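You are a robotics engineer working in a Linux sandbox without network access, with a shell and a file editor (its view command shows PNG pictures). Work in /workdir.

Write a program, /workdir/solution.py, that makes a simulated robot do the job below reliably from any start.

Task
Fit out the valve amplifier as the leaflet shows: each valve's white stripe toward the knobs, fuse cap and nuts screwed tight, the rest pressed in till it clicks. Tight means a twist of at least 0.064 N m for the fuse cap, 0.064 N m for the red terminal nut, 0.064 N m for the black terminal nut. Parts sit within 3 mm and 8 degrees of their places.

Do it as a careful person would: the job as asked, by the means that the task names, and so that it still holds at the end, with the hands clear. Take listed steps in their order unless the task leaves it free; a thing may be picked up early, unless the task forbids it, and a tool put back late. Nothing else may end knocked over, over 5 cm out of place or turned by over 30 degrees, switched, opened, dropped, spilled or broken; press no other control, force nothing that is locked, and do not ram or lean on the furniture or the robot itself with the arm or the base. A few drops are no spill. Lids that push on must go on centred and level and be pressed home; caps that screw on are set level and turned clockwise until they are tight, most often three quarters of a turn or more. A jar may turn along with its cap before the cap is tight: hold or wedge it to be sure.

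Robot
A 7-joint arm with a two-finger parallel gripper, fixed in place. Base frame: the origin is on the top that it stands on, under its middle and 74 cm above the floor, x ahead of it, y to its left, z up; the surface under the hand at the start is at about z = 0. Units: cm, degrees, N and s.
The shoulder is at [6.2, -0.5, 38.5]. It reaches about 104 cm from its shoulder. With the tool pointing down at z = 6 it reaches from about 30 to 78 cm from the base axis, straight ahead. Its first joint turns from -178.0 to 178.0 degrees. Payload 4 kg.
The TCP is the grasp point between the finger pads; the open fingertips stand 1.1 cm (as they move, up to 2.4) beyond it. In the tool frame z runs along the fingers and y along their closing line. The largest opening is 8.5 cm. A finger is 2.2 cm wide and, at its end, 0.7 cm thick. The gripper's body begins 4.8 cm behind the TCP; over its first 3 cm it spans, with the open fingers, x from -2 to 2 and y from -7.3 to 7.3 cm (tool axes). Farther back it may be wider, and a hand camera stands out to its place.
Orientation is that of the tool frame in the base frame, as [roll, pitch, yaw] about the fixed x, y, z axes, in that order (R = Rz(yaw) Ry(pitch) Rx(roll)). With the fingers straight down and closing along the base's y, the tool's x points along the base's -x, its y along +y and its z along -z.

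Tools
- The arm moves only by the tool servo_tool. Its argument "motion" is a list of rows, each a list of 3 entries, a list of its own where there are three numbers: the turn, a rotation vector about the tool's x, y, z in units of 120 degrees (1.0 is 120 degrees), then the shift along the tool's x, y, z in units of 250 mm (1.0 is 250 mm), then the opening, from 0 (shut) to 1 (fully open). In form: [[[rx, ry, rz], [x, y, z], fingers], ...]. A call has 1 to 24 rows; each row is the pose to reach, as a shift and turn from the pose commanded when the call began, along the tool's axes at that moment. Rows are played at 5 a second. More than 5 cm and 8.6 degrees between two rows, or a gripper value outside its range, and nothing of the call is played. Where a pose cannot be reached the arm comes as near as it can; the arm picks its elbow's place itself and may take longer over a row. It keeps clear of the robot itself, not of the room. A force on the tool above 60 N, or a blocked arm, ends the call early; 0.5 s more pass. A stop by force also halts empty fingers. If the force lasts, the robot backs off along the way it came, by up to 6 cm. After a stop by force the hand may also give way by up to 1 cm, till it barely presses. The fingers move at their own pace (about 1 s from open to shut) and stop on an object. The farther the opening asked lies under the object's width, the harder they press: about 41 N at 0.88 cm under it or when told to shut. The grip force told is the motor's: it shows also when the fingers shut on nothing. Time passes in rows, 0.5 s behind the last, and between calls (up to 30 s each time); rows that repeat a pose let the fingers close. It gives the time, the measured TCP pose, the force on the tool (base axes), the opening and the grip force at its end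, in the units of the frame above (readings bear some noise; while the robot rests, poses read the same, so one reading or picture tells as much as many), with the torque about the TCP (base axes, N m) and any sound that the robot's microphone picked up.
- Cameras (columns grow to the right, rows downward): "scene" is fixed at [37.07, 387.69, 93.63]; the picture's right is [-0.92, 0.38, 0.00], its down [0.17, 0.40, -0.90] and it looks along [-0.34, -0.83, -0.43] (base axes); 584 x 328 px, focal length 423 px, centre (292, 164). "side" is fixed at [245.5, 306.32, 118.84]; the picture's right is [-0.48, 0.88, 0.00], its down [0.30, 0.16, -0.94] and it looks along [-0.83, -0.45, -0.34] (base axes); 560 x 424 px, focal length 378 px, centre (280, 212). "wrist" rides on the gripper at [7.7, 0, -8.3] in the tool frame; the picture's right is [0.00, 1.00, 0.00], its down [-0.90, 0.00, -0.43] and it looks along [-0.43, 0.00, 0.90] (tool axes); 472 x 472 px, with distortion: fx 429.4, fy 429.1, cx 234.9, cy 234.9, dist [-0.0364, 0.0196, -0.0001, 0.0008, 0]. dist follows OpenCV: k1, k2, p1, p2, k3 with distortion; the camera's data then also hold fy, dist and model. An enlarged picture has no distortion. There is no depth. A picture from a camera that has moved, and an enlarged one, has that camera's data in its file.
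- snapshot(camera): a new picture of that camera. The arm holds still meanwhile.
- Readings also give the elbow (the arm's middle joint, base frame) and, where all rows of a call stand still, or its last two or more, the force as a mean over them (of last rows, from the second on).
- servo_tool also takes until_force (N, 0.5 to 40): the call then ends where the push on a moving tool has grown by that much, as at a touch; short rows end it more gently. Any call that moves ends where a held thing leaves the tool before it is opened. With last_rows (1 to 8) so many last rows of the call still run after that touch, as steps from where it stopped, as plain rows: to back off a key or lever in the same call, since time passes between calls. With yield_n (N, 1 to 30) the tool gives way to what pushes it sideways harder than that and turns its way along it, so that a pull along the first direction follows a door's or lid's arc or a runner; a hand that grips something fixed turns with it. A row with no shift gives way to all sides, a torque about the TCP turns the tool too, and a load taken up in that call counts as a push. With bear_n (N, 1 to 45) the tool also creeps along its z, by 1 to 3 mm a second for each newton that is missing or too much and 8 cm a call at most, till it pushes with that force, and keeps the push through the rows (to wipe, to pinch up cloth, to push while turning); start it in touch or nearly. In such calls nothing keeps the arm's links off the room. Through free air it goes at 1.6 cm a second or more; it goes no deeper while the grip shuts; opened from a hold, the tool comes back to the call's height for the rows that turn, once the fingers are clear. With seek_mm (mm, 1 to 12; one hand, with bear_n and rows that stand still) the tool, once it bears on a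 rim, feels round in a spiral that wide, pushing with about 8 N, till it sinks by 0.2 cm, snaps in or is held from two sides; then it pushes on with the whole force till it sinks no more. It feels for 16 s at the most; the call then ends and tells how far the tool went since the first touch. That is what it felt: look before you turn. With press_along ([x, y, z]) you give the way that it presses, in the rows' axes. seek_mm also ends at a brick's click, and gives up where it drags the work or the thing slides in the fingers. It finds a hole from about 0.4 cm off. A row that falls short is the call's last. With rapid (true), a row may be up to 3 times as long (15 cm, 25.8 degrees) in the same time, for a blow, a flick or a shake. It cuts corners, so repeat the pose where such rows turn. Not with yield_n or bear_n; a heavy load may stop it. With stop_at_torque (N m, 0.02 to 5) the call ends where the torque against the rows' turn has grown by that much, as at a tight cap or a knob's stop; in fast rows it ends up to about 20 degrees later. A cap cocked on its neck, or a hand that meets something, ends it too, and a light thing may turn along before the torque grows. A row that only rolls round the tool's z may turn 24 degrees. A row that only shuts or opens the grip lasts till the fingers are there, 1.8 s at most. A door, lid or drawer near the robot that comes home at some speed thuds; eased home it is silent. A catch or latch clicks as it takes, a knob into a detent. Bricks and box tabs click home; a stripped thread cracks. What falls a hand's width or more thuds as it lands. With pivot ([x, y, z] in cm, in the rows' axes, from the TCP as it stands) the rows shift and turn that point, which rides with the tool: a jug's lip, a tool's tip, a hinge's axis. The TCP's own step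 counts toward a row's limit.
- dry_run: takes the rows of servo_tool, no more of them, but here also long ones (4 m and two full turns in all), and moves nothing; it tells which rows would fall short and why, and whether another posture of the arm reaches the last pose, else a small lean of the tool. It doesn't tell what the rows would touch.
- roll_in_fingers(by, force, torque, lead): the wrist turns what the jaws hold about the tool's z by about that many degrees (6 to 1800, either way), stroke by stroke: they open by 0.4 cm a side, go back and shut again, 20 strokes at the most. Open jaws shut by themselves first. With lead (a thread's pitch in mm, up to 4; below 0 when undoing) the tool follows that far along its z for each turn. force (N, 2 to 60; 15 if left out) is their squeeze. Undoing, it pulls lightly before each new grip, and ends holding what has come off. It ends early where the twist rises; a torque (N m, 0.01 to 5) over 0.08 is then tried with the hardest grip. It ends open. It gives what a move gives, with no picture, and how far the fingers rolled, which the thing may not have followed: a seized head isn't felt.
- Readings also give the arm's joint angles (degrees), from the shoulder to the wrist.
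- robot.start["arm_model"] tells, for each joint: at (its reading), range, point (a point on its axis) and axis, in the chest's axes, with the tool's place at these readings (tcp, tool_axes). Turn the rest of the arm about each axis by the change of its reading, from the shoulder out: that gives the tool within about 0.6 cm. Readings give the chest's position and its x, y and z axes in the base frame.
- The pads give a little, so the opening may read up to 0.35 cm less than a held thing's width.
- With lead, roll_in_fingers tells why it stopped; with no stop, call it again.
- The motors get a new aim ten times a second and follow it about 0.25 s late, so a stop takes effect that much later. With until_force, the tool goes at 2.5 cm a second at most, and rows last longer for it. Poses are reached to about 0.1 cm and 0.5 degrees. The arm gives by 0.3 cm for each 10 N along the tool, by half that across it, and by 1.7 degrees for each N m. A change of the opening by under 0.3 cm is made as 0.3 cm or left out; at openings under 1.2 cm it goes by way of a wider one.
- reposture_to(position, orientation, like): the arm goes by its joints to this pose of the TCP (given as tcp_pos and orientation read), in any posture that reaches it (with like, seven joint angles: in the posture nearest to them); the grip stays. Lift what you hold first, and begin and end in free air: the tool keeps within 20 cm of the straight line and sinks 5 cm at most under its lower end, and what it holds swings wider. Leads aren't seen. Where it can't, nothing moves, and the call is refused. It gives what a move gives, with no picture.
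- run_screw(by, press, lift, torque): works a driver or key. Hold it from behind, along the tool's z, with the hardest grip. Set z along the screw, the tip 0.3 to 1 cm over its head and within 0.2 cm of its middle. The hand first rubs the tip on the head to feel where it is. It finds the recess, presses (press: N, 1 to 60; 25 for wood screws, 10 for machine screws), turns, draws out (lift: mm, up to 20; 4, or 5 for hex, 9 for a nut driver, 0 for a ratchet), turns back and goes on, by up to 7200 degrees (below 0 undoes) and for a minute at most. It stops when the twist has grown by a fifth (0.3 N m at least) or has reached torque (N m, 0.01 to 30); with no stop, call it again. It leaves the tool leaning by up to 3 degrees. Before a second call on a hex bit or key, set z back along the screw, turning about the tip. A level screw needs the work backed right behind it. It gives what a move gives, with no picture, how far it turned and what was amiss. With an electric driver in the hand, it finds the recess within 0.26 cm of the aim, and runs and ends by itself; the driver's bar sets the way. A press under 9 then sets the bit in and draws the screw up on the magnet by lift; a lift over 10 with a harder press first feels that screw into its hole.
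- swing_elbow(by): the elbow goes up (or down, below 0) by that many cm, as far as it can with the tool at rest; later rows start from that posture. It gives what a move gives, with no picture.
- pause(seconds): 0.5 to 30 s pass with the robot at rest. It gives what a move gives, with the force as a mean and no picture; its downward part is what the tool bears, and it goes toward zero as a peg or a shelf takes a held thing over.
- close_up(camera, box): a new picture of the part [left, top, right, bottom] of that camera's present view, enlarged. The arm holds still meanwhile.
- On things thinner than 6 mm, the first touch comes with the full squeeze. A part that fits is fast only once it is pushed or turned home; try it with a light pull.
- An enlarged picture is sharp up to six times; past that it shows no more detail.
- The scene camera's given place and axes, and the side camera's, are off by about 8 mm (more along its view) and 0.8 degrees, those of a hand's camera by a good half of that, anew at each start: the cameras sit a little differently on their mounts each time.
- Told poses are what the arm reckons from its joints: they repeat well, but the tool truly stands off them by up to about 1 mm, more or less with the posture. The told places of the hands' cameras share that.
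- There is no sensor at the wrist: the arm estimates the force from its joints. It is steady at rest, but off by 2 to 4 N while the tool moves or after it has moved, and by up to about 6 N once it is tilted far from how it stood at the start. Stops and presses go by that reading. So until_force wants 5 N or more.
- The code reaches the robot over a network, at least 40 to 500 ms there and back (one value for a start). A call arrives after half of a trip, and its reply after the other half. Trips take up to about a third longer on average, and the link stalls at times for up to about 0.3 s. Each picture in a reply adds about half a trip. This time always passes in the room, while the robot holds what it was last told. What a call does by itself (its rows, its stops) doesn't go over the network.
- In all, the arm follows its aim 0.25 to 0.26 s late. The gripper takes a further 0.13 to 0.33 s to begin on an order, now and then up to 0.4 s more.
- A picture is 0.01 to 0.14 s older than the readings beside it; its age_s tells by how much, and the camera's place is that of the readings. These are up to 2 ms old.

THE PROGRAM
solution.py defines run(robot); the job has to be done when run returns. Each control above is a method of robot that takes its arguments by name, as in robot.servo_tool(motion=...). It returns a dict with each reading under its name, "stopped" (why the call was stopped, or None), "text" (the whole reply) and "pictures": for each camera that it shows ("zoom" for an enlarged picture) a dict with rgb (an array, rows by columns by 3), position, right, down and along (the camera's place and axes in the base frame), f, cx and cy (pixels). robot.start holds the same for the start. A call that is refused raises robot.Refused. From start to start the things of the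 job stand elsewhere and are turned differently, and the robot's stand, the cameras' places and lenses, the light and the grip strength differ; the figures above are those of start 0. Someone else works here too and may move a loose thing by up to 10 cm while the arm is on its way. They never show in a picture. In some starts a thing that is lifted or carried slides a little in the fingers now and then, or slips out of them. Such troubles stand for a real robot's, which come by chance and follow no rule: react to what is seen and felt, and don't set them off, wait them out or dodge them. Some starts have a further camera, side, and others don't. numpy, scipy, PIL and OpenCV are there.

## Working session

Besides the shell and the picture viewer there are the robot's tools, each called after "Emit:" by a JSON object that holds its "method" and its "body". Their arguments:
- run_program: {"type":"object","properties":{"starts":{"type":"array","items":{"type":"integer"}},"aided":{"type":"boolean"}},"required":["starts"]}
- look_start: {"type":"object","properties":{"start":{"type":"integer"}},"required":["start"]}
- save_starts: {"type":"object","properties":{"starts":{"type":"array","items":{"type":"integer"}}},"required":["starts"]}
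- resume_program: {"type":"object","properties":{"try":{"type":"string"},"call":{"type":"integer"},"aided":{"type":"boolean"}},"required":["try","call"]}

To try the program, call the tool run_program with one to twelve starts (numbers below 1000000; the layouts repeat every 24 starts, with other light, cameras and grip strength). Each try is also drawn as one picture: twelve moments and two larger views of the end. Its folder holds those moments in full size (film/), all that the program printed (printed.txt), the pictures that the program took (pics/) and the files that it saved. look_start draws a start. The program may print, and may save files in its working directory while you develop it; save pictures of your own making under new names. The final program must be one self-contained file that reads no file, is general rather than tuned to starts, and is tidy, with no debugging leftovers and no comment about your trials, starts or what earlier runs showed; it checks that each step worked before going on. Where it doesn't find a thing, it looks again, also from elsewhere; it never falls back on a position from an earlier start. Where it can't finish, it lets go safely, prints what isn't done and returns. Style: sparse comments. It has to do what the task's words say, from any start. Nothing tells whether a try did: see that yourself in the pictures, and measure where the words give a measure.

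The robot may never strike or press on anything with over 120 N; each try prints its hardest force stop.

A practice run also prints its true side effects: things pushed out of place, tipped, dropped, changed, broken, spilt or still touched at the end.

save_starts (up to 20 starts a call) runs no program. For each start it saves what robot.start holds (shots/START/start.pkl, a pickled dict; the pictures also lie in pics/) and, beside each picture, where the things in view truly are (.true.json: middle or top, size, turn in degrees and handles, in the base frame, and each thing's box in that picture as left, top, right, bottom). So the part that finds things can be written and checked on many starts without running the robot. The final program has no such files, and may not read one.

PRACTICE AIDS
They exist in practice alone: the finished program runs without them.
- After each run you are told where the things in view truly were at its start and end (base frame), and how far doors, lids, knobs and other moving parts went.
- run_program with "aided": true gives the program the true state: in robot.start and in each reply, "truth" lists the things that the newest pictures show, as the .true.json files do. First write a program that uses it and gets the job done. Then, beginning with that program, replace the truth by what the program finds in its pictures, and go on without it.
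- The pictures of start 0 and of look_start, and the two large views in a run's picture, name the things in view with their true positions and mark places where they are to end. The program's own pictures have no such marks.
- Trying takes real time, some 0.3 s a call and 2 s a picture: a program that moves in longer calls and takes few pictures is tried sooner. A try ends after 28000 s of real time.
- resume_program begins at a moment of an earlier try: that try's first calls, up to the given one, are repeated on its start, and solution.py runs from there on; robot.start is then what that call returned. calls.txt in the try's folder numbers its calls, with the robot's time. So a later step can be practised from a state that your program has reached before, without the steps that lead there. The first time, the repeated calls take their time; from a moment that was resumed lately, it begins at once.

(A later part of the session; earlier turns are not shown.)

```bash
cd /workdir; cat src/40_arm.py src/50_world.py
```

```text
# ---------------------------------------------------------------- the arm

def raised(T, height):
    return frame(np.multiply.outer(height, EZ)) @ T


def between(A, B, steps):
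    """Poses in even steps from A (left out) to B, along a straight line."""
    D = inv(A) @ B
    way = np.r_[D[:3, 3], rotvec(D[:3, :3])]
    return [A @ twist(way * k / steps) for k in range(1, steps + 1)]


class Arm:
    def __init__(self, start):
        model = start["arm_model"]
        chest = frame(start["chest position"], np.array(start["chest axes"]).T)
        self.zero, (self.low, self.high) = np.array(model["at"]), np.array(model["range"]).T
        self.points, self.axes = apply(chest, model["point"]), unit(model["axis"] @ chest[:3, :3].T)
        self.tool = chest @ frame(model["tcp"], Rotation.from_matrix(np.array(model["tool_axes"]).T).as_matrix())
        self.shoulder = np.array([*self.points[0, :2], self.points[1, 2]])
        self.lengths = norm(np.diff([*self.points[1::2], self.tool[:3, 3]], axis=0))

    def forward(self, q):
        """The tool's pose, and a point and the direction of each joint's axis."""
        R, t, points, axes = np.tile(np.eye(3), (len(q), 1, 1)), 0, [], []
        for point, axis, change in zip(self.points, self.axes, (q - self.zero).T):
            points.append(R @ point + t)
            axes.append(R @ axis)
            R = R @ rot(axis, change)
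            t = points[-1] - R @ point
        return frame(t, R) @ self.tool, np.stack(points, 1), np.stack(axes, 1)

    def corrected(self, told, q, offsets):
        """Where the tool truly is, if the joints stand off their readings by offsets."""
        return self.forward(q + offsets)[0] @ inv(self.forward(q)[0]) @ told

    def follow(self, q, T):
        """The postures that reach T from q with the least change, and whether they are within the limits."""
        for last in (False, False, False, True):
            now, points, axes = self.forward(q)
            D = T[..., :3, :3] @ np.swapaxes(now[:, :3, :3], 1, 2)
            miss = np.hstack([(T[..., :3, 3] - now[:, :3, 3]) / 30, (D - np.swapaxes(D, 1, 2))[:, [2, 0, 1], [1, 2, 0]] / 2])
            if last:
                return q, (norm(miss) < .005) & (self.slack(q) > 0)
            J = np.concatenate([np.cross(axes, now[:, None, :3, 3] - points) / 30, axes], 2)
            q = q + np.degrees(J @ np.linalg.solve(np.swapaxes(J, 1, 2) @ J + 5e-4 * np.eye(6), miss[..., None]))[..., 0]

    def slack(self, q):
        return (np.minimum(q - self.low, self.high - q) - [8, 4, 8, 2, 8, 4, 8]).min(-1)

    def postures(self, T):
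        """Postures for the tool poses T, with the index of the pose that each one reaches."""
        upper, fore, hand = self.lengths
        k, swivel = (a.ravel() for a in np.meshgrid(np.arange(len(T)), np.radians(np.arange(-60, 61, 15))))
        wrist = T[k, :3, 3] - hand * T[k, :3, 2] - self.shoulder
        c = np.clip((upper ** 2 + norm(wrist) ** 2 - fore ** 2) / (2 * upper * norm(wrist)), -1, 1)[:, None]
        out = unit(wrist)
        up = unit(EZ - out * out[:, 2:])
        a = c * out + np.sqrt(1 - c * c) * (np.cos(swivel)[:, None] * up + np.sin(swivel)[:, None] * np.cross(up, out))
        q1, q2 = heading(a), angle(a, EZ)
        M = rot(EZ, q1) @ rot(EY, q2)
        b = np.einsum("nji,nj->ni", M, wrist - upper * a)
        q3, q4 = -heading(b), angle(b, EZ)
        N = np.swapaxes(M @ rot(EZ, -q3) @ rot(EY, q4), 1, 2) @ T[k, :3, :3] @ np.diag([-1, -1, 1])
        q = np.stack([q1, q2, q3, q4, -heading(N[:, :, 2]), angle(N[:, :, 2], EZ), -heading(N[:, 2] * [-1, 1, 1])], 1)
        q = np.vstack([q, q * [1, -1, 1, 1, 1, 1, 1] + [180, 0, 180, 0, 0, 0, 0]])
        q = wrap(np.vstack([q, q * [1, 1, 1, 1, 1, -1, 1] + [0, 0, 0, 0, 180, 0, 180]]))
        keep = (self.slack(q) > -2) & np.tile(np.abs(c[:, 0]) < 1, 4)
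        k = np.tile(k, 4)[keep]
        q, good = self.follow(q[keep], T[k])
        return k[good], q[good]

    def strain(self, q):
        """Grows with an elbow that is low or behind the mast, with joints near their limits, and with a straight wrist."""
        _, points, _ = self.forward(q)
        out = unit(points[:, 5] - self.shoulder)
        elbow = points[:, 3] - self.shoulder
        swivel = angle(elbow - out * (elbow * out).sum(1)[:, None], EZ - out * out[:, 2:])
        behind = (q[:, 0] > 105) | (q[:, 1] < -10)
        return (swivel / 45) ** 2 + 3 * behind + pinch(self.slack(q), 12) + 2.5 * pinch(np.abs(q[:, 5]), 25)

    def balls(self, q):
        """Balls that hold the links."""
        _, points, axes = self.forward(q)
        elbow, wrist = points[:, 3], points[:, 5]
        middles = [elbow + t * (end - elbow) for end, ts in ((wrist, (.2, .4, .6, .8)), (self.shoulder, (.2, .38, .56))) for t in ts]
        middles += [points[:, j] + side * 3.2 * axes[:, j] for j in (3, 5) for side in (-1, 1)]
        return np.stack(middles, 1), np.array([6.] * 7 + [7.] * 2 + [6.] * 2)


class Driver:
    """Moves the robot about the world without touching it."""

    def __init__(self, robot, world):
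        self.robot, self.world, self.arm = robot, world, Arm(robot.start)
        self.mount, self.offsets, self.dice, self.whim = np.zeros(6), np.zeros(7), np.random.default_rng(0), 0
        self.note(robot.start)
        self.asked, self.held, self.heard = self.opening, None, ""
        picture = robot.start["pictures"]["wrist"]
        axes = Rotation.from_matrix(np.array([picture["right"], picture["down"], picture["along"]]).T).as_matrix()
        self.camera = self.told_camera = inv(self.told) @ frame(picture["position"], axes)
        self.first = View(picture, self)

    def note(self, reply):
        self.told = frame(reply["tcp_pos"], Rotation.from_euler("xyz", reply["orientation"], degrees=True).as_matrix())
        self.q, self.opening = np.array(reply["joint angles"], float), reply["opening"]
        self.tool, self.force = self.arm.corrected(self.told, self.q[None], self.offsets)[0], np.array(reply["contact_force"])

    def adjust(self, mount, offsets, views):
        self.mount, self.offsets, self.camera = mount, offsets, self.told_camera @ twist(mount)
        for moment in (self, *views):
            moment.tool = self.arm.corrected(moment.told, moment.q[None], offsets)[0]
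        for view in views:
            view.pose = view.tool @ self.camera

    def call(self, control, **arguments):
        try:
            return getattr(self.robot, control)(**arguments)
        except self.robot.Refused as refusal:
            raise Blocked(str(refusal)) from None

    def check(self, reply, feeling=False):
        before = self.tool
        self.note(reply)
        sounds = str(reply.get("heard") or "")
        self.heard += sounds
        if "pop" in sounds and (pressed := [p for p in self.world.parts if p.fast and not p.kind.thread and p.kind is not FUSE]):
            near = apply(np.array([before, *between(before, self.tool, 8)]), self.load()[0])
            min(pressed, key=lambda p: p.distance(near, 40).min()).fast = False
        if self.held and (self.opening < self.asked + .25 < self.held.width or "left the tool" in str(reply["stopped"])):
            lost, self.held = self.held, None
            if lost.seat:
                self.world.parts.append(lost)
            else:
                self.world.tumble(lost.kind)
                self.world.fallen = lost.kind, self.tool[:3, 3] * [1, 1, 0]
            raise Trouble(f"the {lost.kind.name} slipped out")
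        if "pop" in sounds:
            raise Trouble("a part came loose")
        if reply["stopped"] and not feeling and not any(word in reply["stopped"] for word in ("asked", "left the tool")):
            raise Trouble(reply["stopped"])
        return bool(reply["stopped"])

    def motion(self, poses, opening):
        return [[(rotvec(D[:3, :3]) / 120).tolist(), (D[:3, 3] / 25).tolist(), float(np.clip(opening / OPEN, 0, 1))]
                for D in inv(self.tool) @ np.array(poses)]

    def allows(self, poses, opening):
        return "every row is in reach" in self.call("dry_run", motion=self.motion(poses, opening))["text"]

    def rows(self, poses, **options):
        """Plays poses as steps from the measured pose. Tells whether a stop that was asked for ended the call."""
        return self.check(self.call("servo_tool", motion=self.motion(poses, self.asked), **options), "seek_mm" in options)

    def line(self, T, step=3.5, **options):
        D = inv(self.tool) @ T
        count = int(max(norm(D[:3, 3]) / step, norm(rotvec(D[:3, :3])) / 7)) + 1
        return self.rows(between(self.tool, T, min(count, 23)) + [T], **options)

    def settle(self, T):
        for _ in range(3):
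            self.line(T)
            D = inv(self.tool) @ T
            if norm(D[:3, 3]) < .05 and norm(rotvec(D[:3, :3])) < .3:
                return

    def grip(self, opening):
        self.asked = opening
        self.rows([self.tool] * 2)

    def gape(self, opening):
        """Sets the empty fingers: higher up if they could touch something here, and not at all if that is no help."""
        shapes = [hand_balls(width) for width in spaced(self.opening, opening, 1).round(1)]

        def roomy(height):
            return all(self.world.room(apply(raised(self.tool, height), P), margins) > .4 for P, margins in shapes)

        if opening != self.asked:
            self.rise(self.lowest() + next(filter(roomy, range(0, 19, 3)), 0) - .5)
            if roomy(0):
                self.grip(opening)

    def lowest(self):
        return apply(self.tool, self.load()[0])[:, 2].min()

    def load(self):
        """Points on the hand and on what it holds, and the room that they need."""
        P, margins = hand_balls(round(self.opening, 1))
        held = apply(self.held.grasp, self.held.kind.hull) if self.held else P[:0]
        return np.vstack([P, held]), np.r_[margins, np.full(len(held), .3)]

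    def arm_room(self, q):
        """The spare room round the links, up to 4 cm, in each of the postures."""
        middles, radii = self.arm.balls(q)
        return self.world.room(middles, radii + 2) + 2

    def room(self, q):
        """The spare room round the arm, the hand and what it holds, in each of the postures."""
        P, margins = self.load()
        return np.minimum(self.arm_room(q), self.world.room(apply(self.arm.forward(q)[0], P), margins))

    def rise(self, clear):
        """Goes straight up, as far as the arm can, till all that is on the hand is above the height clear."""
        q, height = self.q[None], 0
        for step in np.arange(1, clear - self.lowest() + 1):
            q, good = self.arm.follow(q, raised(self.tool, step))
            if step > 2 and not (good[0] and self.arm_room(q)[0] > -.5):
                break
            height = step
        if height:
            self.line(raised(self.tool, height))

    def routes(self, goal, free, rounds):
        """Ways to goal as lists of postures: straight, then over the top, then along two trees grown at random."""
        yield [self.q, goal]
        ends = np.array([self.q, goal])
        for height in (5, 10, 18):
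            high, good = self.arm.follow(ends, raised(self.arm.forward(ends)[0], height / 2))
            high, good = self.arm.follow(high, raised(self.arm.forward(ends)[0], height))
            yield from ([self.q, *high[k], goal] for k in ([0], [1], [0, 1]) if good[k].all())
        trees = [[self.q]], [[goal]]
        for n in range(rounds):
            near, far = trees[n % 2], trees[1 - n % 2]
            if n < 300 or n % 4 < 2:
                path = near[self.dice.integers(len(near))]
                step = path[-1] + self.dice.normal(0, self.dice.uniform(4, 25), 7) + unit(far[0][0] - path[-1]) * 15
            else:
                lure = self.dice.uniform(self.arm.low, self.arm.high)
                path = min(near, key=lambda p: norm(p[-1] - lure))
                step = path[-1] + unit(lure - path[-1]) * 40
            if self.arm.slack(step) > 0 and free(path[-1], step):
                near.append(path + [step])
                other = min(far, key=lambda p: norm(p[-1] - step))
                if free(step, other[-1]):
                    yield (near[-1] + other[::-1])[::1 - n % 2 * 2]

    def route(self, goal, rounds=300):
        ends = np.array([self.q, goal])
        tight, floor = self.room(ends) - .3, min(20, self.arm.forward(ends)[0][:, 2, 3].min()) - 1.5
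        if tight[1] < -.8:
            return None

        def free(a, b):
            q = spaced(a, b, 2.)
            need = np.minimum(1.5, (tight + .03 * norm(q[:, None] - ends)).min(1))
            return self.arm.forward(q)[0][:, 2, 3].min() > floor and all(
                (self.room(q[k::4]) > need[k::4]).all() for k in range(min(4, len(q))))

        for path in self.routes(goal, free, rounds):
            if all(map(free, path, path[1:])):
                for k in range(len(path) - 2, 0, -1):
                    if len(path) > 4 and free(path[k - 1], path[k + 1]):
                        del path[k]
                return path[1:]

    def swing(self, goal):
        """Goes straight in joint space, in pieces that bend little. A short piece that is refused is played as rows."""
        stops, refusals = [goal], 0
        for _ in range(80):
            T = self.arm.forward(np.linspace(self.q, stops[-1], 15))[0]
            P, far = T[:, :3, 3], np.abs(stops[-1] - self.q).max()
            even = norm(P - np.linspace(P[0], P[-1], 15)).max() < 12 and P[:, 2].min() > min(P[0, 2], P[-1, 2]) - 3
            if far < .5 or even and self.reposture(T[-1], stops[-1]):
                stops.pop()
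            elif far > 15:
                stops.append((self.q + stops[-1]) / 2)
            elif (refusals := refusals + 1) < 5 and self.allows(T[1:], self.asked):
                self.rows(T[1:])
                stops.pop()
            else:
                break
            if not stops:
                return
        raise Blocked("the robot is in its own way")

    def glide(self, goal):
        """Goes the way of a swing, but gently, in rows; short swings keep the elbow on that way."""
        path = spaced(self.q, goal, .5)
        T = self.arm.forward(path)[0]
        D = inv(T[:-1]) @ T[1:]
        pace = np.maximum(np.maximum(norm(D[:, :3, 3]) / 2, norm(rotvec(D[:, :3, :3])) / 6), .5 / 7).cumsum()
        path = np.vstack([path[np.searchsorted(pace, np.arange(1, pace.max(initial=0)))], goal])
        while len(path):
            q, poses = self.q[None], []
            for stop, T in zip(path, self.arm.forward(path[:24])[0]):
                q, good = self.arm.follow(q, T)
                if not good[0] or np.abs(q - stop).max() > 6:
                    break
                poses.append(T)
            if poses:
                self.rows(self.tool @ inv(self.arm.forward(self.q[None])[0]) @ poses)
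            done = max(len(poses), min(3, len(path)))
            self.swing(path[done - 1])
            path = path[done:]

    def reposture(self, T, q):
        try:
            reply = self.call("reposture_to", position=T[:3, 3].tolist(), orientation=euler(T[:3, :3]), like=q.tolist())
        except Blocked:
            return False
        return not self.check(reply)

    def travel(self, goals):
        """Goes to the first of the postures that can be reached and gives its index."""
        for rounds, (k, goal) in [*product([300], enumerate(goals[:6])), *product([1500], enumerate(goals[:2]))]:
            with suppress(Blocked):
                if stops := self.route(goal, rounds):
                    for stop in stops:
                        (self.glide if self.held else self.swing)(stop)
                    return k
        raise Blocked("no free way there")

    def effort(self, q):
        return self.arm.strain(q) + np.abs(q - self.q) @ [1, 1, 1, 1, .5, .7, .4] / 150

    def picture(self, point=None, span=None):
        """A picture of the whole view, or enlarged to span cm round point."""
        size = np.array(self.first.rgb.shape[1::-1])
        half, middle = size / 2, size / 2
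        if point is not None:
            pose = self.tool @ self.camera
            half = np.clip(span / 2 * self.first.f / norm(point - pose[:3, 3]), size / 10, half)
            middle = np.clip(self.first.project(point, pose), half, size - half)
        reply = self.call("close_up", camera="wrist", box=[*(middle - half).tolist(), *(middle + half).tolist()])
        return View(reply["pictures"]["zoom"], self)

    def aim(self, point, distance, ways, costs=0., rolled=False):
        """Puts the camera at that distance from point, in one of the ways (unit vectors), and gives the way taken."""
        if not self.held:
            self.gape(OPEN)
        right = unit(np.cross(ways, [1, .01, .01]))
        axes = np.stack([right, np.cross(right, ways), -ways], -1)
        eyes = frame(point + distance * ways, axes)[:, None] @ turn(EZ, np.arange(0, 360, 30))
        tools = eyes.reshape(-1, 4, 4) @ inv(self.camera)
        P, margins = self.load()
        roomy = np.nonzero(self.world.room(apply(tools, P[::9]), margins[::9]) > 1)[0]
        k, q = self.arm.postures(tools[roomy])
        k = roomy[k]
        cost = self.effort(q) + 3 * rolled * (angle(tools[k, :3, 1], self.tool[:3, 1]) < 70)
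        k //= 12
        patch = np.vstack([point, point + circle(2, 0, 4)])
        others = [b for b in self.world.bodies() if not isinstance(b, Part) or b.distance(point[None])[0] > .3]
        blind = np.array([hidden(patch, point + distance * way, others) @ [20, 4, 4, 4, 4] for way in ways])
        order = np.argsort(cost + (costs + blind)[k])
        batches = (batch[self.room(q[batch]) > 1] for batch in np.array_split(order, len(order) // 24 + 1) if len(batch))
        for free in islice(filter(len, batches), 3):
            with suppress(Blocked):
                return ways[k[free[self.travel(q[free])]]]
        raise Trouble("no place to look from")
# ---------------------------------------------------------------- the bench

CELL = .4


class Clutter:
    """Low things on the bench that are no parts, as a map of cells."""
    HEIGHT = 1.7

    def __init__(self, cells):
        self.cells, self.taken = cells, np.zeros(cells.shape[:2], bool)
        self.origin, self.axes = cells[0, 0], np.array([cells[1, 0], cells[0, 1]]) - cells[0, 0]
        self.mark(self.taken, self.taken)

    def mark(self, where, taken):
        self.taken = cv2.morphologyEx(np.uint8(np.where(where, taken, self.taken)), cv2.MORPH_OPEN, np.ones((2, 2))) > 0
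        self.gap = np.minimum(distance_transform_edt(~self.taken) - distance_transform_edt(self.taken), 40) * CELL - CELL / 2

    def distance(self, P):
        at = (P - self.origin) @ self.axes.T / CELL ** 2
        aside = map_coordinates(self.gap, np.moveaxis(at, -1, 0), order=1, mode="nearest")
        above = P[..., 2] - self.HEIGHT
        return np.minimum(np.maximum(aside, above), 0) + np.hypot(np.maximum(aside, 0), np.maximum(above, 0))


class World:
    """What is known to stand on the bench. Till the amplifier is found, all of it counts as tall.

    tumbled holds the kinds of part that may lie any way up, fallen the kind and place of one not yet found again.
    vain lists where a grip has failed, and bare tells the cells on which no other things lay at first.
    """

    def __init__(self):
        self.amp = self.leaflet = self.holder = self.clutter = self.wood = self.cells = self.bench = self.open_bench = None
        self.walls, self.parts, self.explored = Body([Block((14, -100, 0), (100, 100, 24))]), [], False
        self.tumbled, self.fallen, self.vain, self.bare = set(), None, [], True

    def furnish(self, amp):
        self.amp, self.leaflet = Body(CHASSIS, amp), Body(LEAFLET, amp @ frame((0, 27.35, 0)))
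        self.fence(42, 37)

    def fence(self, right, back):
        """The walls, and the end of the bench where other work lies."""
        amp = self.amp.pose
        self.walls = Body([Block((right, -150, 0), (right + 20, 150, 200)), Block((-150, back, 0), (150, back + 20, 200)),
                           Block((-150, -50, 0), (-62, back, 28))], amp)
        self.cells = apply(amp, lattice(np.arange(-58, 50, CELL), np.arange(-40, 45, CELL))) * [1, 1, 0]
        self.bench = self.fixed(self.cells + .3 * EZ) > .3
        self.open_bench = self.bench & (overhang(self.cells) < 1)
        self.clutter = Clutter(self.cells)

    def bodies(self, loose=True):
        fixed = [b for b in (STAND, self.walls, self.amp, self.leaflet, self.holder) if b]
        return fixed + [p for p in self.parts if loose or p.seat]

    def distance(self, P, reach, skip=None, floor=True):
        d = np.minimum(P[..., 2] - (0 if self.explored else 11) if floor else np.full(P.shape[:-1], np.inf), reach)
        low, high = np.array([(P[..., k].min(initial=999), P[..., k].max(initial=-999)) for k in range(3)]).T
        for body in self.bodies():
            middle = apply(body.pose, body.centre)
            if body is not skip and norm(np.clip(middle, low, high) - middle) < norm(body.extent) + reach:
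                d = np.minimum(d, body.distance(P, reach))
        return d

    def fixed(self, P):
        return np.min([b.distance(P) for b in self.bodies(loose=False) if b is not self.holder], 0)

    def levels(self, P):
        """The height of the top that a thing would rest on at each of the places."""
        z = np.zeros(P.shape[:-1])
        for body in filter(None, (self.holder, self.amp, *(p for p in self.parts if p.seat))):
            for s in body.solids:
                if s.extent[0] > 1.7 and s.colour != "glass":
                    top = body.pose[2, 3] + s.centre[2] + s.extent[2]
                    z = np.maximum(z, top * (Body([s], body.pose).distance(P * [1, 1, 0] + EZ * (top - .3), .1) < 0))
        return z

    def tumble(self, kind):
        self.tumbled |= {kind, LOOKALIKES.get(kind, kind)}

    def room(self, P, margins, skip=None):
        return (self.distance(P, np.max(margins) + 2, skip) - margins).min(-1)

    def at(self, x, y, z=0.):
        return apply(self.amp.pose, (x, y, z))


def slanted(slant, headings):
    """Unit vectors that lean from straight up toward the headings."""
    return np.atleast_2d(rot(EZ, headings) @ rot(EY, slant) @ EZ)


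def from_above(slant=15):
    ways = np.vstack([EZ, slanted(slant, np.arange(0, 360, 60)), slanted(2 * slant, np.arange(0, 360, 45))])
    return ways, angle(ways, EZ) / 12


def spot_amplifier(view):
    """The likeliest poses of the amplifier, by the pattern of light and dark on its top."""
    P = lattice(np.arange(-19, 19.1, .5), np.arange(-12, 12.1, .5), DECK - .1)
    pattern = np.full(P.shape[:2], .4, np.float32)
    for solid, shade in zip(CHASSIS, [.65] + [.3] * 2 + [.85] * 5 + [.45] * 2 + [.15]):
        pattern[solid.distance(P + .15 * EZ * (solid is not CHASSIS[0])) < 0] = shade
    pattern = cv2.GaussianBlur(pattern, (0, 0), 1)
    P = lattice(np.arange(-50, 50, .5), np.arange(-50, 50, .5), 6.5)
    blue, middle, found = view.blurred(2)[..., 2], view.onto(view.middle, 0), []
    for yaw in range(0, 360, 3):
        T = frame(middle, rot(EZ, yaw))
        uv = view.project(apply(T, P))
        flat = np.where(view.holds(uv), view.sample(blue, uv), np.median(blue))
        match = cv2.matchTemplate(flat + np.float32(np.indices(flat.shape).sum(0) % 2 * 6), pattern, cv2.TM_CCOEFF_NORMED)
        _, best, _, (x, y) = cv2.minMaxLoc(match)
        found.append((best, T @ frame(P[y + 24, x + 38] * [1, 1, 0])))
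    return [T for _, T in sorted(found, key=lambda f: -f[0])[:4]]


def socket_marks(view, amp, reach):
    """The middles of the free sockets, in the amplifier's frame and as their holes show in the picture."""
    marks = []
    for holes in HOLES.reshape(-1, 4, 3):
        P = apply(amp, holes)
        uv, px = view.project(P), view.scale(P[0])
        if view.holds(uv, (reach + .5) * px).all() and not hidden(P, view.eye, [view.hand()]).any():
            grey = np.log(np.float32(view.rgb).mean(-1) + 10)
            dark = cv2.GaussianBlur(grey, (0, 0), .4 * px) - cv2.GaussianBlur(grey, (0, 0), .13 * px)
            shift = np.zeros(2)
            for span in (reach * px, .1 * px):
                shifts = shift + lattice(*[np.linspace(-span, span, 31)] * 2)[..., :2].reshape(-1, 2)
                depth = view.sample(dark, uv + shifts[:, None])
                best = (depth.mean(1) + depth.min(1)).argmax() if span > .1 * px else depth.mean(1).argmax()
                shift = shifts[best]
            if depth[best].min() > .08:
                marks.append((holes.mean(0), view.project(P.mean(0)) + shift))
    return marks


def find_amplifier(drive):
    """Its pose, and the view that shows it."""
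    for x, y in ((33, 3), (45, 22), (40, -15), (55, 0), (22, 32)):
        drive.aim(np.array([x, y, 6.]), 55, *from_above())
        view = drive.picture()
        for pose in spot_amplifier(view):
            pose, share = fit_edges(CHASSIS, pose, [view], pose, [2, 2, .01, .01, .01, 4], 1.2, step=.4)
            if share > .4 and len(socket_marks(view, pose, .4)) >= 2:
                return pose, view
    raise Trouble("the amplifier isn't in sight")


def fit_mount(drive, views, reach):
    """Fits the camera's mount, the joints' zeros and the amplifier's pose to the sockets. Tells how many views show any."""
    amp = drive.world.amp
    shots = [(view, *map(np.array, zip(*marks))) for view in views if (marks := socket_marks(view, amp.pose, reach))]
    if not shots:
        return 0
    told, q = np.array([view.told for view, _, _ in shots]), np.array([view.q for view, _, _ in shots])

    def posed(x):
        return amp.pose @ twist([*x[13:16], 0, 0, x[16]])

    def misses(x):
        out = [x[:6] / [.4, .4, .7, .5, .5, .5], x[6:13] / .07, x[13:] / 2, [posed(x)[2, 3] / .04]]
        for (view, P, uv), eye in zip(shots, drive.arm.corrected(told, q, x[6:13]) @ drive.told_camera @ twist(x[:6])):
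            W = apply(posed(x), P)
            miss = (view.project(W, eye) - uv) / view.scale(W[0])
            out += [(miss - miss.mean(0)).ravel() / .015, miss.mean(0) / .025]
        return np.hstack(out)

    x = least_squares(misses, np.r_[drive.mount, drive.offsets, np.zeros(4)], loss="soft_l1", f_scale=2).x
    amp.pose = posed(x)
    drive.adjust(x[:6], x[6:13], views)
    return len(shots)


def calibrate(drive, views):
    for x, distance, slant, way in ((0, 30, 0, 0), (-3, 28, 30, 200), (0, 22, 20, 70), (6, 20, 8, 180),
                                    (-3, 18, 5, 0), (-5, 21, 25, 250), (-7, 19, 25, 180)):
        fit_mount(drive, views, 1.5 if len(views) < 4 else .6)
        ways = slanted(slant, way + heading(drive.world.amp.pose[:3, 0]) + np.array([0, 30, -30, 60, -60]))
        with suppress(Trouble):
            drive.aim(drive.world.at(x, -.4, 7), distance, ways, np.arange(5) * .2, rolled=True)
            views.append(drive.picture())
    if fit_mount(drive, views, .6) < 4:
        raise Trouble("the sockets aren't in sight")


def pictures_of(drive, places, ways, costs):
    """Pictures of places, each given by its x and y in the amplifier's frame and the distance to look from."""
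    views = []
    for *place, distance in places:
        with suppress(Trouble):
            drive.aim(drive.world.at(*place + drive.dice.uniform(-4, 4, 2) * drive.world.explored, 2), distance, ways, costs)
            views.append(drive.picture())
    return views


def survey(drive):
    """Pictures of the whole bench: from above, and aslant, which shows upright parts best. No two rounds are alike."""
    views = pictures_of(drive, [(4, 12, 40), (28, 22, 38), (32, 4, 34), (31, -17, 34), (12, -9, 34), (-8, -18, 36), (-27, -23, 38),
                                (-46, -16, 38), (-27, -2, 36), (-49, 4, 36), (-45, 23, 38), (-26, 23, 38), (-12, 13, 30)], *from_above())
    ways = slanted(45, np.arange(0, 360, 30))
    costs = angle(ways, -drive.world.amp.pose[:3, 1]) / 60
    return views + pictures_of(drive, [(-34, 12, 42), (-38, 0, 38), (-28, -16, 40), (30, 18, 40), (28, -6, 38)], ways, costs)
```

```bash
cd /workdir; cat src/30_view.py src/60_find.py
```

```text
# ---------------------------------------------------------------- pictures

class View:
    """One undistorted picture of the wrist camera, with the arm's readings at that moment."""

    def __init__(self, picture, drive):
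        self.rgb, self.f, self.middle = picture["rgb"], picture["f"], np.array([picture["cx"], picture["cy"]])
        self.told, self.q, self.opening = drive.told, drive.q, drive.opening
        self.tool, self.pose = drive.tool, drive.tool @ drive.camera

    @property
    def eye(self):
        return self.pose[:3, 3]

    def blurred(self, sigma):
        return cv2.GaussianBlur(np.float32(self.rgb), (0, 0), sigma)

    @cached_property
    def soft(self):
        return np.sqrt(self.blurred(.7) + 8)

    def project(self, P, pose=None):
        L = apply(inv(self.pose if pose is None else pose), P)
        return L[..., :2] / np.maximum(L[..., 2:], .1) * self.f + self.middle

    def rays(self, uv):
        flat = (uv - self.middle) / self.f
        return np.concatenate([flat, np.ones_like(flat[..., :1])], -1) @ self.pose[:3, :3].T

    def onto(self, uv, z):
        d = self.rays(uv)
        return self.eye + d * ((z - self.eye[2]) / np.minimum(d[..., 2], -1e-3))[..., None]

    def holds(self, uv, margin=3):
        return ((uv > margin) & (uv < np.array(self.rgb.shape[1::-1]) - 1 - margin)).all(-1)

    def scale(self, P):
        return self.f / norm(P - self.eye)

    def sample(self, image, uv):
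        flat = uv.reshape(-1, 2).astype(np.float32)
        rows = np.resize(flat, (len(flat) // 512 + 1, 512, 2))
        got = cv2.remap(image, rows, None, cv2.INTER_LINEAR, borderMode=cv2.BORDER_REPLICATE)
        return got.reshape(-1, *image.shape[2:])[:len(flat)].reshape(uv.shape[:-1] + image.shape[2:])

    def hand(self):
        return Body(finger_solids(self.opening), self.tool)

    def shades(self):
        r, g, b = np.moveaxis(np.log(self.blurred(.8) + 6), -1, 0)
        return np.stack([g, r - g, g - b], -1)

    def weigh(self, wood):
        """Rates each pixel from -1 to 1 for each of the colours."""
        shades = self.shades() - wood
        plain = np.float32(norm(shades[..., 1:] / [.07, .1]) < 1) + np.float32(1e-4)
        small = cv2.resize(np.dstack([plain * shades[..., 0] * (plain > .5), plain]), None, fx=.125, fy=.125,
                           interpolation=cv2.INTER_AREA)
        small = cv2.GaussianBlur(small, (0, 0), 3 * self.f / self.eye[2] / 8)
        shades[..., 0] -= cv2.resize(small[..., 0] / small[..., 1], self.rgb.shape[1::-1])
        far = np.stack([np.min([(((shades - mean) / spread) ** 2).sum(-1) for mean, spread in np.float32(lights)], 0)
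                        for lights in SHADES.values()], -1)
        h, w = self.depth.shape
        down = unit(self.rays(lattice(np.arange(w), np.arange(h))[..., :2]))[..., 2]
        on_deck = np.abs(self.eye[2] + self.depth * down - DECK) < .15
        rival = np.minimum(np.where(on_deck, far[..., -2], far[..., -1]), 12)[..., None]
        self.evidence = np.clip(np.dstack([rival - far[..., :-1], 12 - far[..., -1]]) / 8, -1, 1).astype(np.float16)
        # Before a wall, the leaflet or the robot, a colourless pixel proves nothing.
        before = ((self.depth < 999) & ~on_deck)[..., None] & COLOURLESS
        self.evidence[before] = np.minimum(self.evidence[before], 0)

    def silhouette(self, P, grow=0):
        mask = np.zeros(self.rgb.shape[:2], np.uint8)
        P = P[apply(inv(self.pose), P)[:, 2] > 1]
        if len(P) > 2:
            corners = cv2.convexHull(np.int32(self.project(P).round()))
            cv2.fillConvexPoly(mask, corners, 1)
            if grow:
                cv2.polylines(mask, [corners], True, 1, 2 * int(grow) + 1)
        return mask > 0

    def shut_out(self, bodies):
        """Notes how far the hand and the bodies are behind each pixel."""
        h, w = self.rgb.shape[:2]
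        rays = unit(self.rays(lattice(np.arange(1.5, w, 4), np.arange(1.5, h, 4))[..., :2]))
        coarse = np.full(rays.shape[:2], 999.)
        for body in bodies:
            back = inv(body.pose)
            for s in body.solids:
                if isinstance(s, Block):
                    coarse = np.minimum(coarse, s.hit(apply(back, self.eye), rays @ back[:3, :3].T))
        self.depth = cv2.resize(np.float32(coarse), (w, h), interpolation=cv2.INTER_NEAREST)
        for body in bodies:
            for s in body.solids:
                if isinstance(s, Round):
                    mask = self.silhouette(apply(body.pose, s.hull(1.5)), 1)
                    self.depth[mask] = np.minimum(self.depth[mask], norm(apply(body.pose, s.centre) - self.eye) - 1)
        for s in finger_solids(self.opening) + WRIST[:1]:
            self.depth[self.silhouette(apply(self.tool, s.hull(2)), self.f / 80)] = 0

    def read(self, P):
        """The row and column of each point, and whether it shows there."""
        uv = self.project(P)
        inside = self.holds(uv, 1)
        column, row = np.moveaxis(np.int32(uv * inside[..., None] + .5), -1, 0)
        return row, column, inside & (self.depth[row, column] > norm(P - self.eye) - .4)

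    def steps_across(self, uv, normal, reach):
        """Offsets and heights of the three sharpest colour steps along each normal."""
        t = np.arange(-np.ceil(reach) - 2, np.ceil(reach) + 2.1, .5)
        aside = normal[:, ::-1] * [-1, 1]
        line = uv[:, None] + t[:, None] * normal[:, None]
        colour = sum(self.sample(self.soft, line + k * aside[:, None]) for k in (-2, -1, 0, 1, 2)) / 5
        change = colour[:, 4:] - colour[:, :-4]
        g = norm(2 * change - change.mean(-1, keepdims=True))
        a, b, c = g[:, :-2], g[:, 1:-1], g[:, 2:]
        height = np.where((b > a) & (b >= c) & (b > .25), b, 0)
        place = t[3:-3] + .25 * (a - c) / np.minimum(a - 2 * b + c, -1e-6)
        best = np.argsort(-height, axis=1)[:, :3]
        return np.take_along_axis(place, best, 1), np.take_along_axis(height, best, 1)


def outline(view, solids, pose, others, step):
    """The visible edge points of the solids, in their own frame, with their places and normals in the picture."""
    eye = apply(inv(pose), view.eye)
    P, D = map(np.vstack, zip(*[s.edges(eye, step) for s in solids]))
    W = apply(pose, P)
    uv = view.project(W)
    seen = view.holds(uv)
    if seen.any():
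        seen[seen] = ~hidden(W[seen], view.eye, [Body(solids, pose), view.hand(), *others])
    along = unit(view.project(apply(pose, P + .01 * D)) - uv)
    return P[seen], uv[seen], along[seen, ::-1] * [1, -1]


def fit_edges(solids, pose, views, pivot, loose, reach, others=(), step=.2):
    """Moves pose till the solids' edges lie on edges in the views.

    loose tells how far it may shift along and turn about the axes of the frame pivot.
    Gives the pose and the share of the visible edge that was met.
    """
    x, loose = np.zeros(6), np.asarray(loose, float)
    own = inv(pivot) @ pose
    share = 0.
    for width in np.geomspace(reach, .06, 4):
        now, found = pivot @ twist(x) @ own, []
        for view in views:
            P, uv, normal = outline(view, solids, now, others, step)
            if len(P):
                px = view.scale(now[:3, 3])
                found.append((view, P, uv, normal, px, *view.steps_across(uv, normal, max(2, 1.5 * width * px))))
        if sum(len(f[1]) for f in found) < 8:
            return pose, 0.
        for tight in (1, .8, .65, .5):
            poses = pivot @ np.array([twist(x + d) for d in np.vstack([np.zeros(6), np.eye(6) * 1e-3])]) @ own
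            H, g, met = np.diag(1 / loose ** 2), -x / loose ** 2, []
            for view, P, uv, normal, px, place, height in found:
                moved = ((view.project(apply(poses, P)) - uv) * normal).sum(-1) / px
                miss = place / px - moved[0][:, None]
                sigma = max(width * tight, .6 / px)
                w = np.minimum(height, 2.5) * np.exp(-.5 * (miss / sigma) ** 2)
                w /= w.sum(1, keepdims=True) + .3
                J = (moved[1:] - moved[0]) * 1e3
                H += (J * w.sum(1)) @ J.T / (4 * sigma ** 2)
                g += J @ (w * miss).sum(1) / (4 * sigma ** 2)
                met.append(((np.abs(miss) < max(.05, 1 / px)) & (height > .4)).any(1))
            x = x + np.linalg.solve(H, g)
            share = np.hstack(met).mean()
    return pivot @ twist(x) @ own, share


# ---------------------------------------------------------------- finding the parts

def wood_shade(views, world):
    P = apply(world.amp.pose, lattice(np.arange(-50, 40.), np.arange(-30, 34.)).reshape(-1, 3))
    seen = []
    for view in views:
        view.shut_out(world.bodies())
        row, column, shows = view.read(P)
        seen.append(view.shades()[row[shows], column[shows]])
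    return np.median(np.vstack(seen), 0)


def rating(views, P):
    """The evidence for each colour at the points, as a mean over the views that show them, and how many do."""
    total, count = np.zeros(P.shape[:-1] + (len(COLOURS),)), np.zeros(P.shape[:-1])
    for view in views:
        row, column, shows = view.read(P)
        total[shows] += view.evidence[row[shows], column[shows]]
        count += shows
    return total / np.maximum(count, 1)[..., None], count


def likeness(skin, poses, views):
    """How well the colours of a skin show at each of the poses, from -1 to 1."""
    total, weight = np.zeros(len(poses)), np.full(len(poses), skin.weights.sum() / 30)
    middles = apply(poses, skin.middle)
    for view in views:
        near = view.holds(view.project(middles), -2 * view.scale(middles)[:, None])
        if near.any():
            W = apply(poses[near], skin.points)
            N, back = skin.normals @ np.swapaxes(poses[near, :3, :3], 1, 2), unit(view.eye - W)
            facing = (N * back).sum(-1)
            row, column, shows = view.read(W)
            w = skin.weights * np.maximum(facing - .3, 0) * shows
            if skin.shiny:
                w *= np.where(2 * facing * N[..., 2] < back[..., 2], .03, 1)
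            total[near] += (w * view.evidence[row, column, skin.paint]).sum(1)
            weight[near] += w.sum(1)
    return total / weight


def climb(skin, pose, views, step, swing):
    """Shifts and turns pose on the bench till the skin shows best; swing is degrees for each cm of step."""
    moves = np.array([twist([x, y, 0, 0, 0, 0]) for x in (0, -1, 1) for y in (0, -1, 1)])
    while step > .1:
        pivot = frame(apply(pose, skin.middle))
        spins = turn(EZ, step * swing * np.array([0, -1, 1] if swing else [0]))
        tries = (pivot @ frame(step * moves[:, None, :3, 3]) @ spins @ inv(pivot) @ pose).reshape(-1, 4, 4)
        scores = likeness(skin, tries, views)
        best = scores.argmax()
        if scores[best] < scores[0] + .003:
            step /= 2
        pose = tries[best]
    return pose, scores[best]


def candidates(kind, tilt, cells, views, world):
    """Likely poses of a part that stands (tilt 0 or 180) or lies (90) on one of the cells."""
    rest = kind.rest(tilt)
    colours = [kind.solids[0].colour] if tilt == 90 else kind.colours
    keys = [EZ * apply(rest, kind.solids[0].centre if tilt == 90 else EZ * kind.height * (.15 if tilt else .85))[2]]
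    keys += list(circle(.8 * kind.radius, kind.height, 3)) if kind is SHIELD and tilt != 90 else []
    cells = cells[::2, ::2] if kind.radius > 1.4 else cells
    cells = cells[np.max([rating(views, cells + key)[0][..., [COLOURS.index(c) for c in colours]] for key in keys], (0, -1)) > .1]
    spins = np.arange(0, 360, 20) if tilt == 90 else np.arange(0, 1 if kind.round else 90, 15)
    poses = (frame(cells)[:, None] @ turn(EZ, spins) @ rest).reshape(-1, 4, 4)
    if len(poses):
        core = apply(poses, np.outer([.2, .5, .8], EZ * kind.height))
        poses = poses[world.fixed(core).min(1) > min(.3 * kind.radius, .12 * kind.height)]
    scores = np.hstack([likeness(kind.skin, some, views) for some in np.array_split(poses, len(poses) // 1500 + 1)])
    found = []
    while len(found) < 6 and len(poses) and scores.max() > -.1:
        pose = poses[scores.argmax()]
        found.append(Part(kind, *climb(kind.skin, pose, views, .5, 12 * (len(spins) > 1))))
        scores[norm(apply(poses, kind.solids[0].centre) - apply(pose, kind.solids[0].centre)) < 1.6 * kind.radius] = -1
    return [p for p in found if world.fixed(apply(p.pose, kind.hull)).min() > -.8]


def explain(views, body, colours=True):
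    """The pixels that a body covers are no longer evidence for those colours."""
    for view in views:
        for s in body.solids:
            mask = view.silhouette(apply(body.pose, s.hull(.8)), .12 * view.scale(body.pose[:3, 3]))
            view.evidence[mask] = np.where(colours, -.01, view.evidence[mask])


def detect(views, floor, seen, world, known):
    """The parts on the points of floor that are seen. The one that explains the most goes first and hides its pixels from the rest."""
    def judge(part):
        part.score = likeness(part.kind.skin, part.pose[None], views)[0] + .2 * (part in known) + .2 * part.checked

    def places(kind):
        usual = () if kind is FUSE else (0, 90) if kind.round and kind.height > 4 else (0,)
        where = seen & (world.bench if kind in world.tumbled else world.open_bench)
        bench, bare = (np.where((where & free)[..., None], world.cells, -1000) for free in (True, world.bare))
        if kind not in world.tumbled:
            return product(usual, [bench])
        tops = np.where(seen[..., None] & (floor[..., 2:] > 0), floor, -1000)
        tilts = (90,) if kind is FUSE else (0, 90) if kind.keyed else (0, 90, 180) if kind.round else (0,)
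        return [(tilt, cells) for tilt in tilts for cells in (bench if tilt in usual else bare, tops)]

    parts = []
    for tall in (True, False):
        found = [part for kind in KINDS if (kind.height > 4) == tall
                 for tilt, cells in places(kind) for part in candidates(kind, tilt, cells, views, world)]
        found += [p for p in known if (p.kind.height > 4) == tall]
        for p in found:
            judge(p)
        while found := [p for p in found if p.score > .3]:
            best = max(found, key=lambda p: p.score * p.kind.skin.area ** .25)
            parts.append(best)
            explain(views, best)
            found = [p for p in found if p is not best and best.distance(apply(p.pose, p.kind.hull)).min() > -.5]
            for p in found:
                if norm(p.middle - best.middle) < 20:
                    judge(p)
    return parts


def find_fixtures(world, views):
    """Places the walls, the leaflet and the valve holder, which stand round the amplifier."""
    amp = world.amp.pose
    ends = []
    for strip in (lattice(np.arange(-15, 30.), np.arange(30, 70, .25))[..., [1, 0, 2]],
                  lattice(np.arange(-50, -25.), np.arange(25, 65, .25))):
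        rates, count = rating(views, apply(amp, strip))
        wooden = np.where(count > 0, rates[..., -1], -.2).mean(1)
        ends.append(strip[np.cumsum(wooden).argmax(), 0])
    world.fence(ends[0][0] + .4, ends[1][1] + .4)
    pose = world.leaflet.pose
    tries = [fit_edges(LEAFLET[:1], pose @ frame((x, y, 0)), views, pose, [1.5, 1.5, .01, .01, .01, 3], .8, step=.7)
             for x in (0, -2, 2) for y in (0, -1.5)]
    world.leaflet.pose = max(tries, key=lambda t: t[1])[0]


def expect_fuse(world):
    """The fuse is too thin to be found upright from afar, so its pit in the holder is always worth a close look."""
    if world.holder and not any(p.kind is FUSE and (p.seat or not p.lying) for p in world.parts):
        world.parts.append(Part(FUSE, world.holder.pose @ frame(FUSE_PIT), 1))


def find_holder(world, views):
    """Finds the holder by its pits, which are dark spots in wood."""
    dark, count = np.zeros((2, *world.open_bench.shape))
    for view in views:
        grey, px = view.shades()[..., 0], view.f / view.eye[2]
        row, column, shows = view.read(world.cells + 1.6 * EZ)
        dark += shows * (cv2.GaussianBlur(grey, (0, 0), 1.5 * px) - cv2.GaussianBlur(grey, (0, 0), .4 * px))[row, column]
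        count += shows
    wooden = cv2.blur(np.float32(rating(views, world.cells + 1.6 * EZ)[0][..., -1] > 0), (11, 11))
    dark = np.sqrt(np.maximum(dark, 0) / np.maximum(count, 1)) * world.open_bench * (wooden > .5)
    best = 0, None
    for yaw in range(-60, 61, 3):
        shifts = np.int32((PITS @ rot(EZ, yaw).T / CELL).round())
        score = sum(np.roll(dark, (-y, -x), (0, 1)) for x, y, _ in shifts)
        if score.max() > best[0]:
            best = score.max(), frame(world.cells.reshape(-1, 3)[score.argmax()], world.amp.pose[:3, :3] @ rot(EZ, yaw))
    if best[0] > 1.2:
        pose, share = fit_edges(HOLDER, best[1], views, best[1], [.6, .6, .003, .01, .01, 3], .6, world.parts, .4)
        if share > .25:
            world.holder = Body(HOLDER, pose)
            expect_fuse(world)


def rate(world, views):
    for view in views:
        view.shut_out([body for body in world.bodies(loose=False) if body is not world.holder])
        view.weigh(world.wood)
    explain(views, Body(CHASSIS[1:3] + CHASSIS[10:], world.amp.pose))
    explain(views, Body(CHASSIS[3:10], world.amp.pose), COLOURLESS)
    if world.holder:
        explain(views, Body(HOLDER[1:], world.holder.pose))


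def rescan(world, views, middle, radius):
    """Brings the loose parts and the clutter round middle up to date."""
    rate(world, views)
    known = [p for p in world.parts if not p.seat and (p.kind is not FUSE or p.lying) and norm((p.middle - middle)[:2]) < radius
             and rating(views, p.middle[None] + EZ * p.kind.radius)[1][0]]
    world.parts = [p for p in world.parts if p not in known]
    for part in world.parts:
        explain(views, part)
    floor = world.cells + world.levels(world.cells)[..., None] * EZ
    seen = (rating(views, floor + EZ)[1] > 0) & (norm(world.cells - middle * [1, 1, 0]) < radius + 5)
    found = detect(views, floor, seen, world, known)
    world.parts += [f for f in found if all(p.distance(f.middle[None])[0] > .3 for p in world.parts)]
    world.clutter.mark(seen & world.open_bench, rating(views, world.cells + .8 * EZ)[0][..., -1] < -.3)
```

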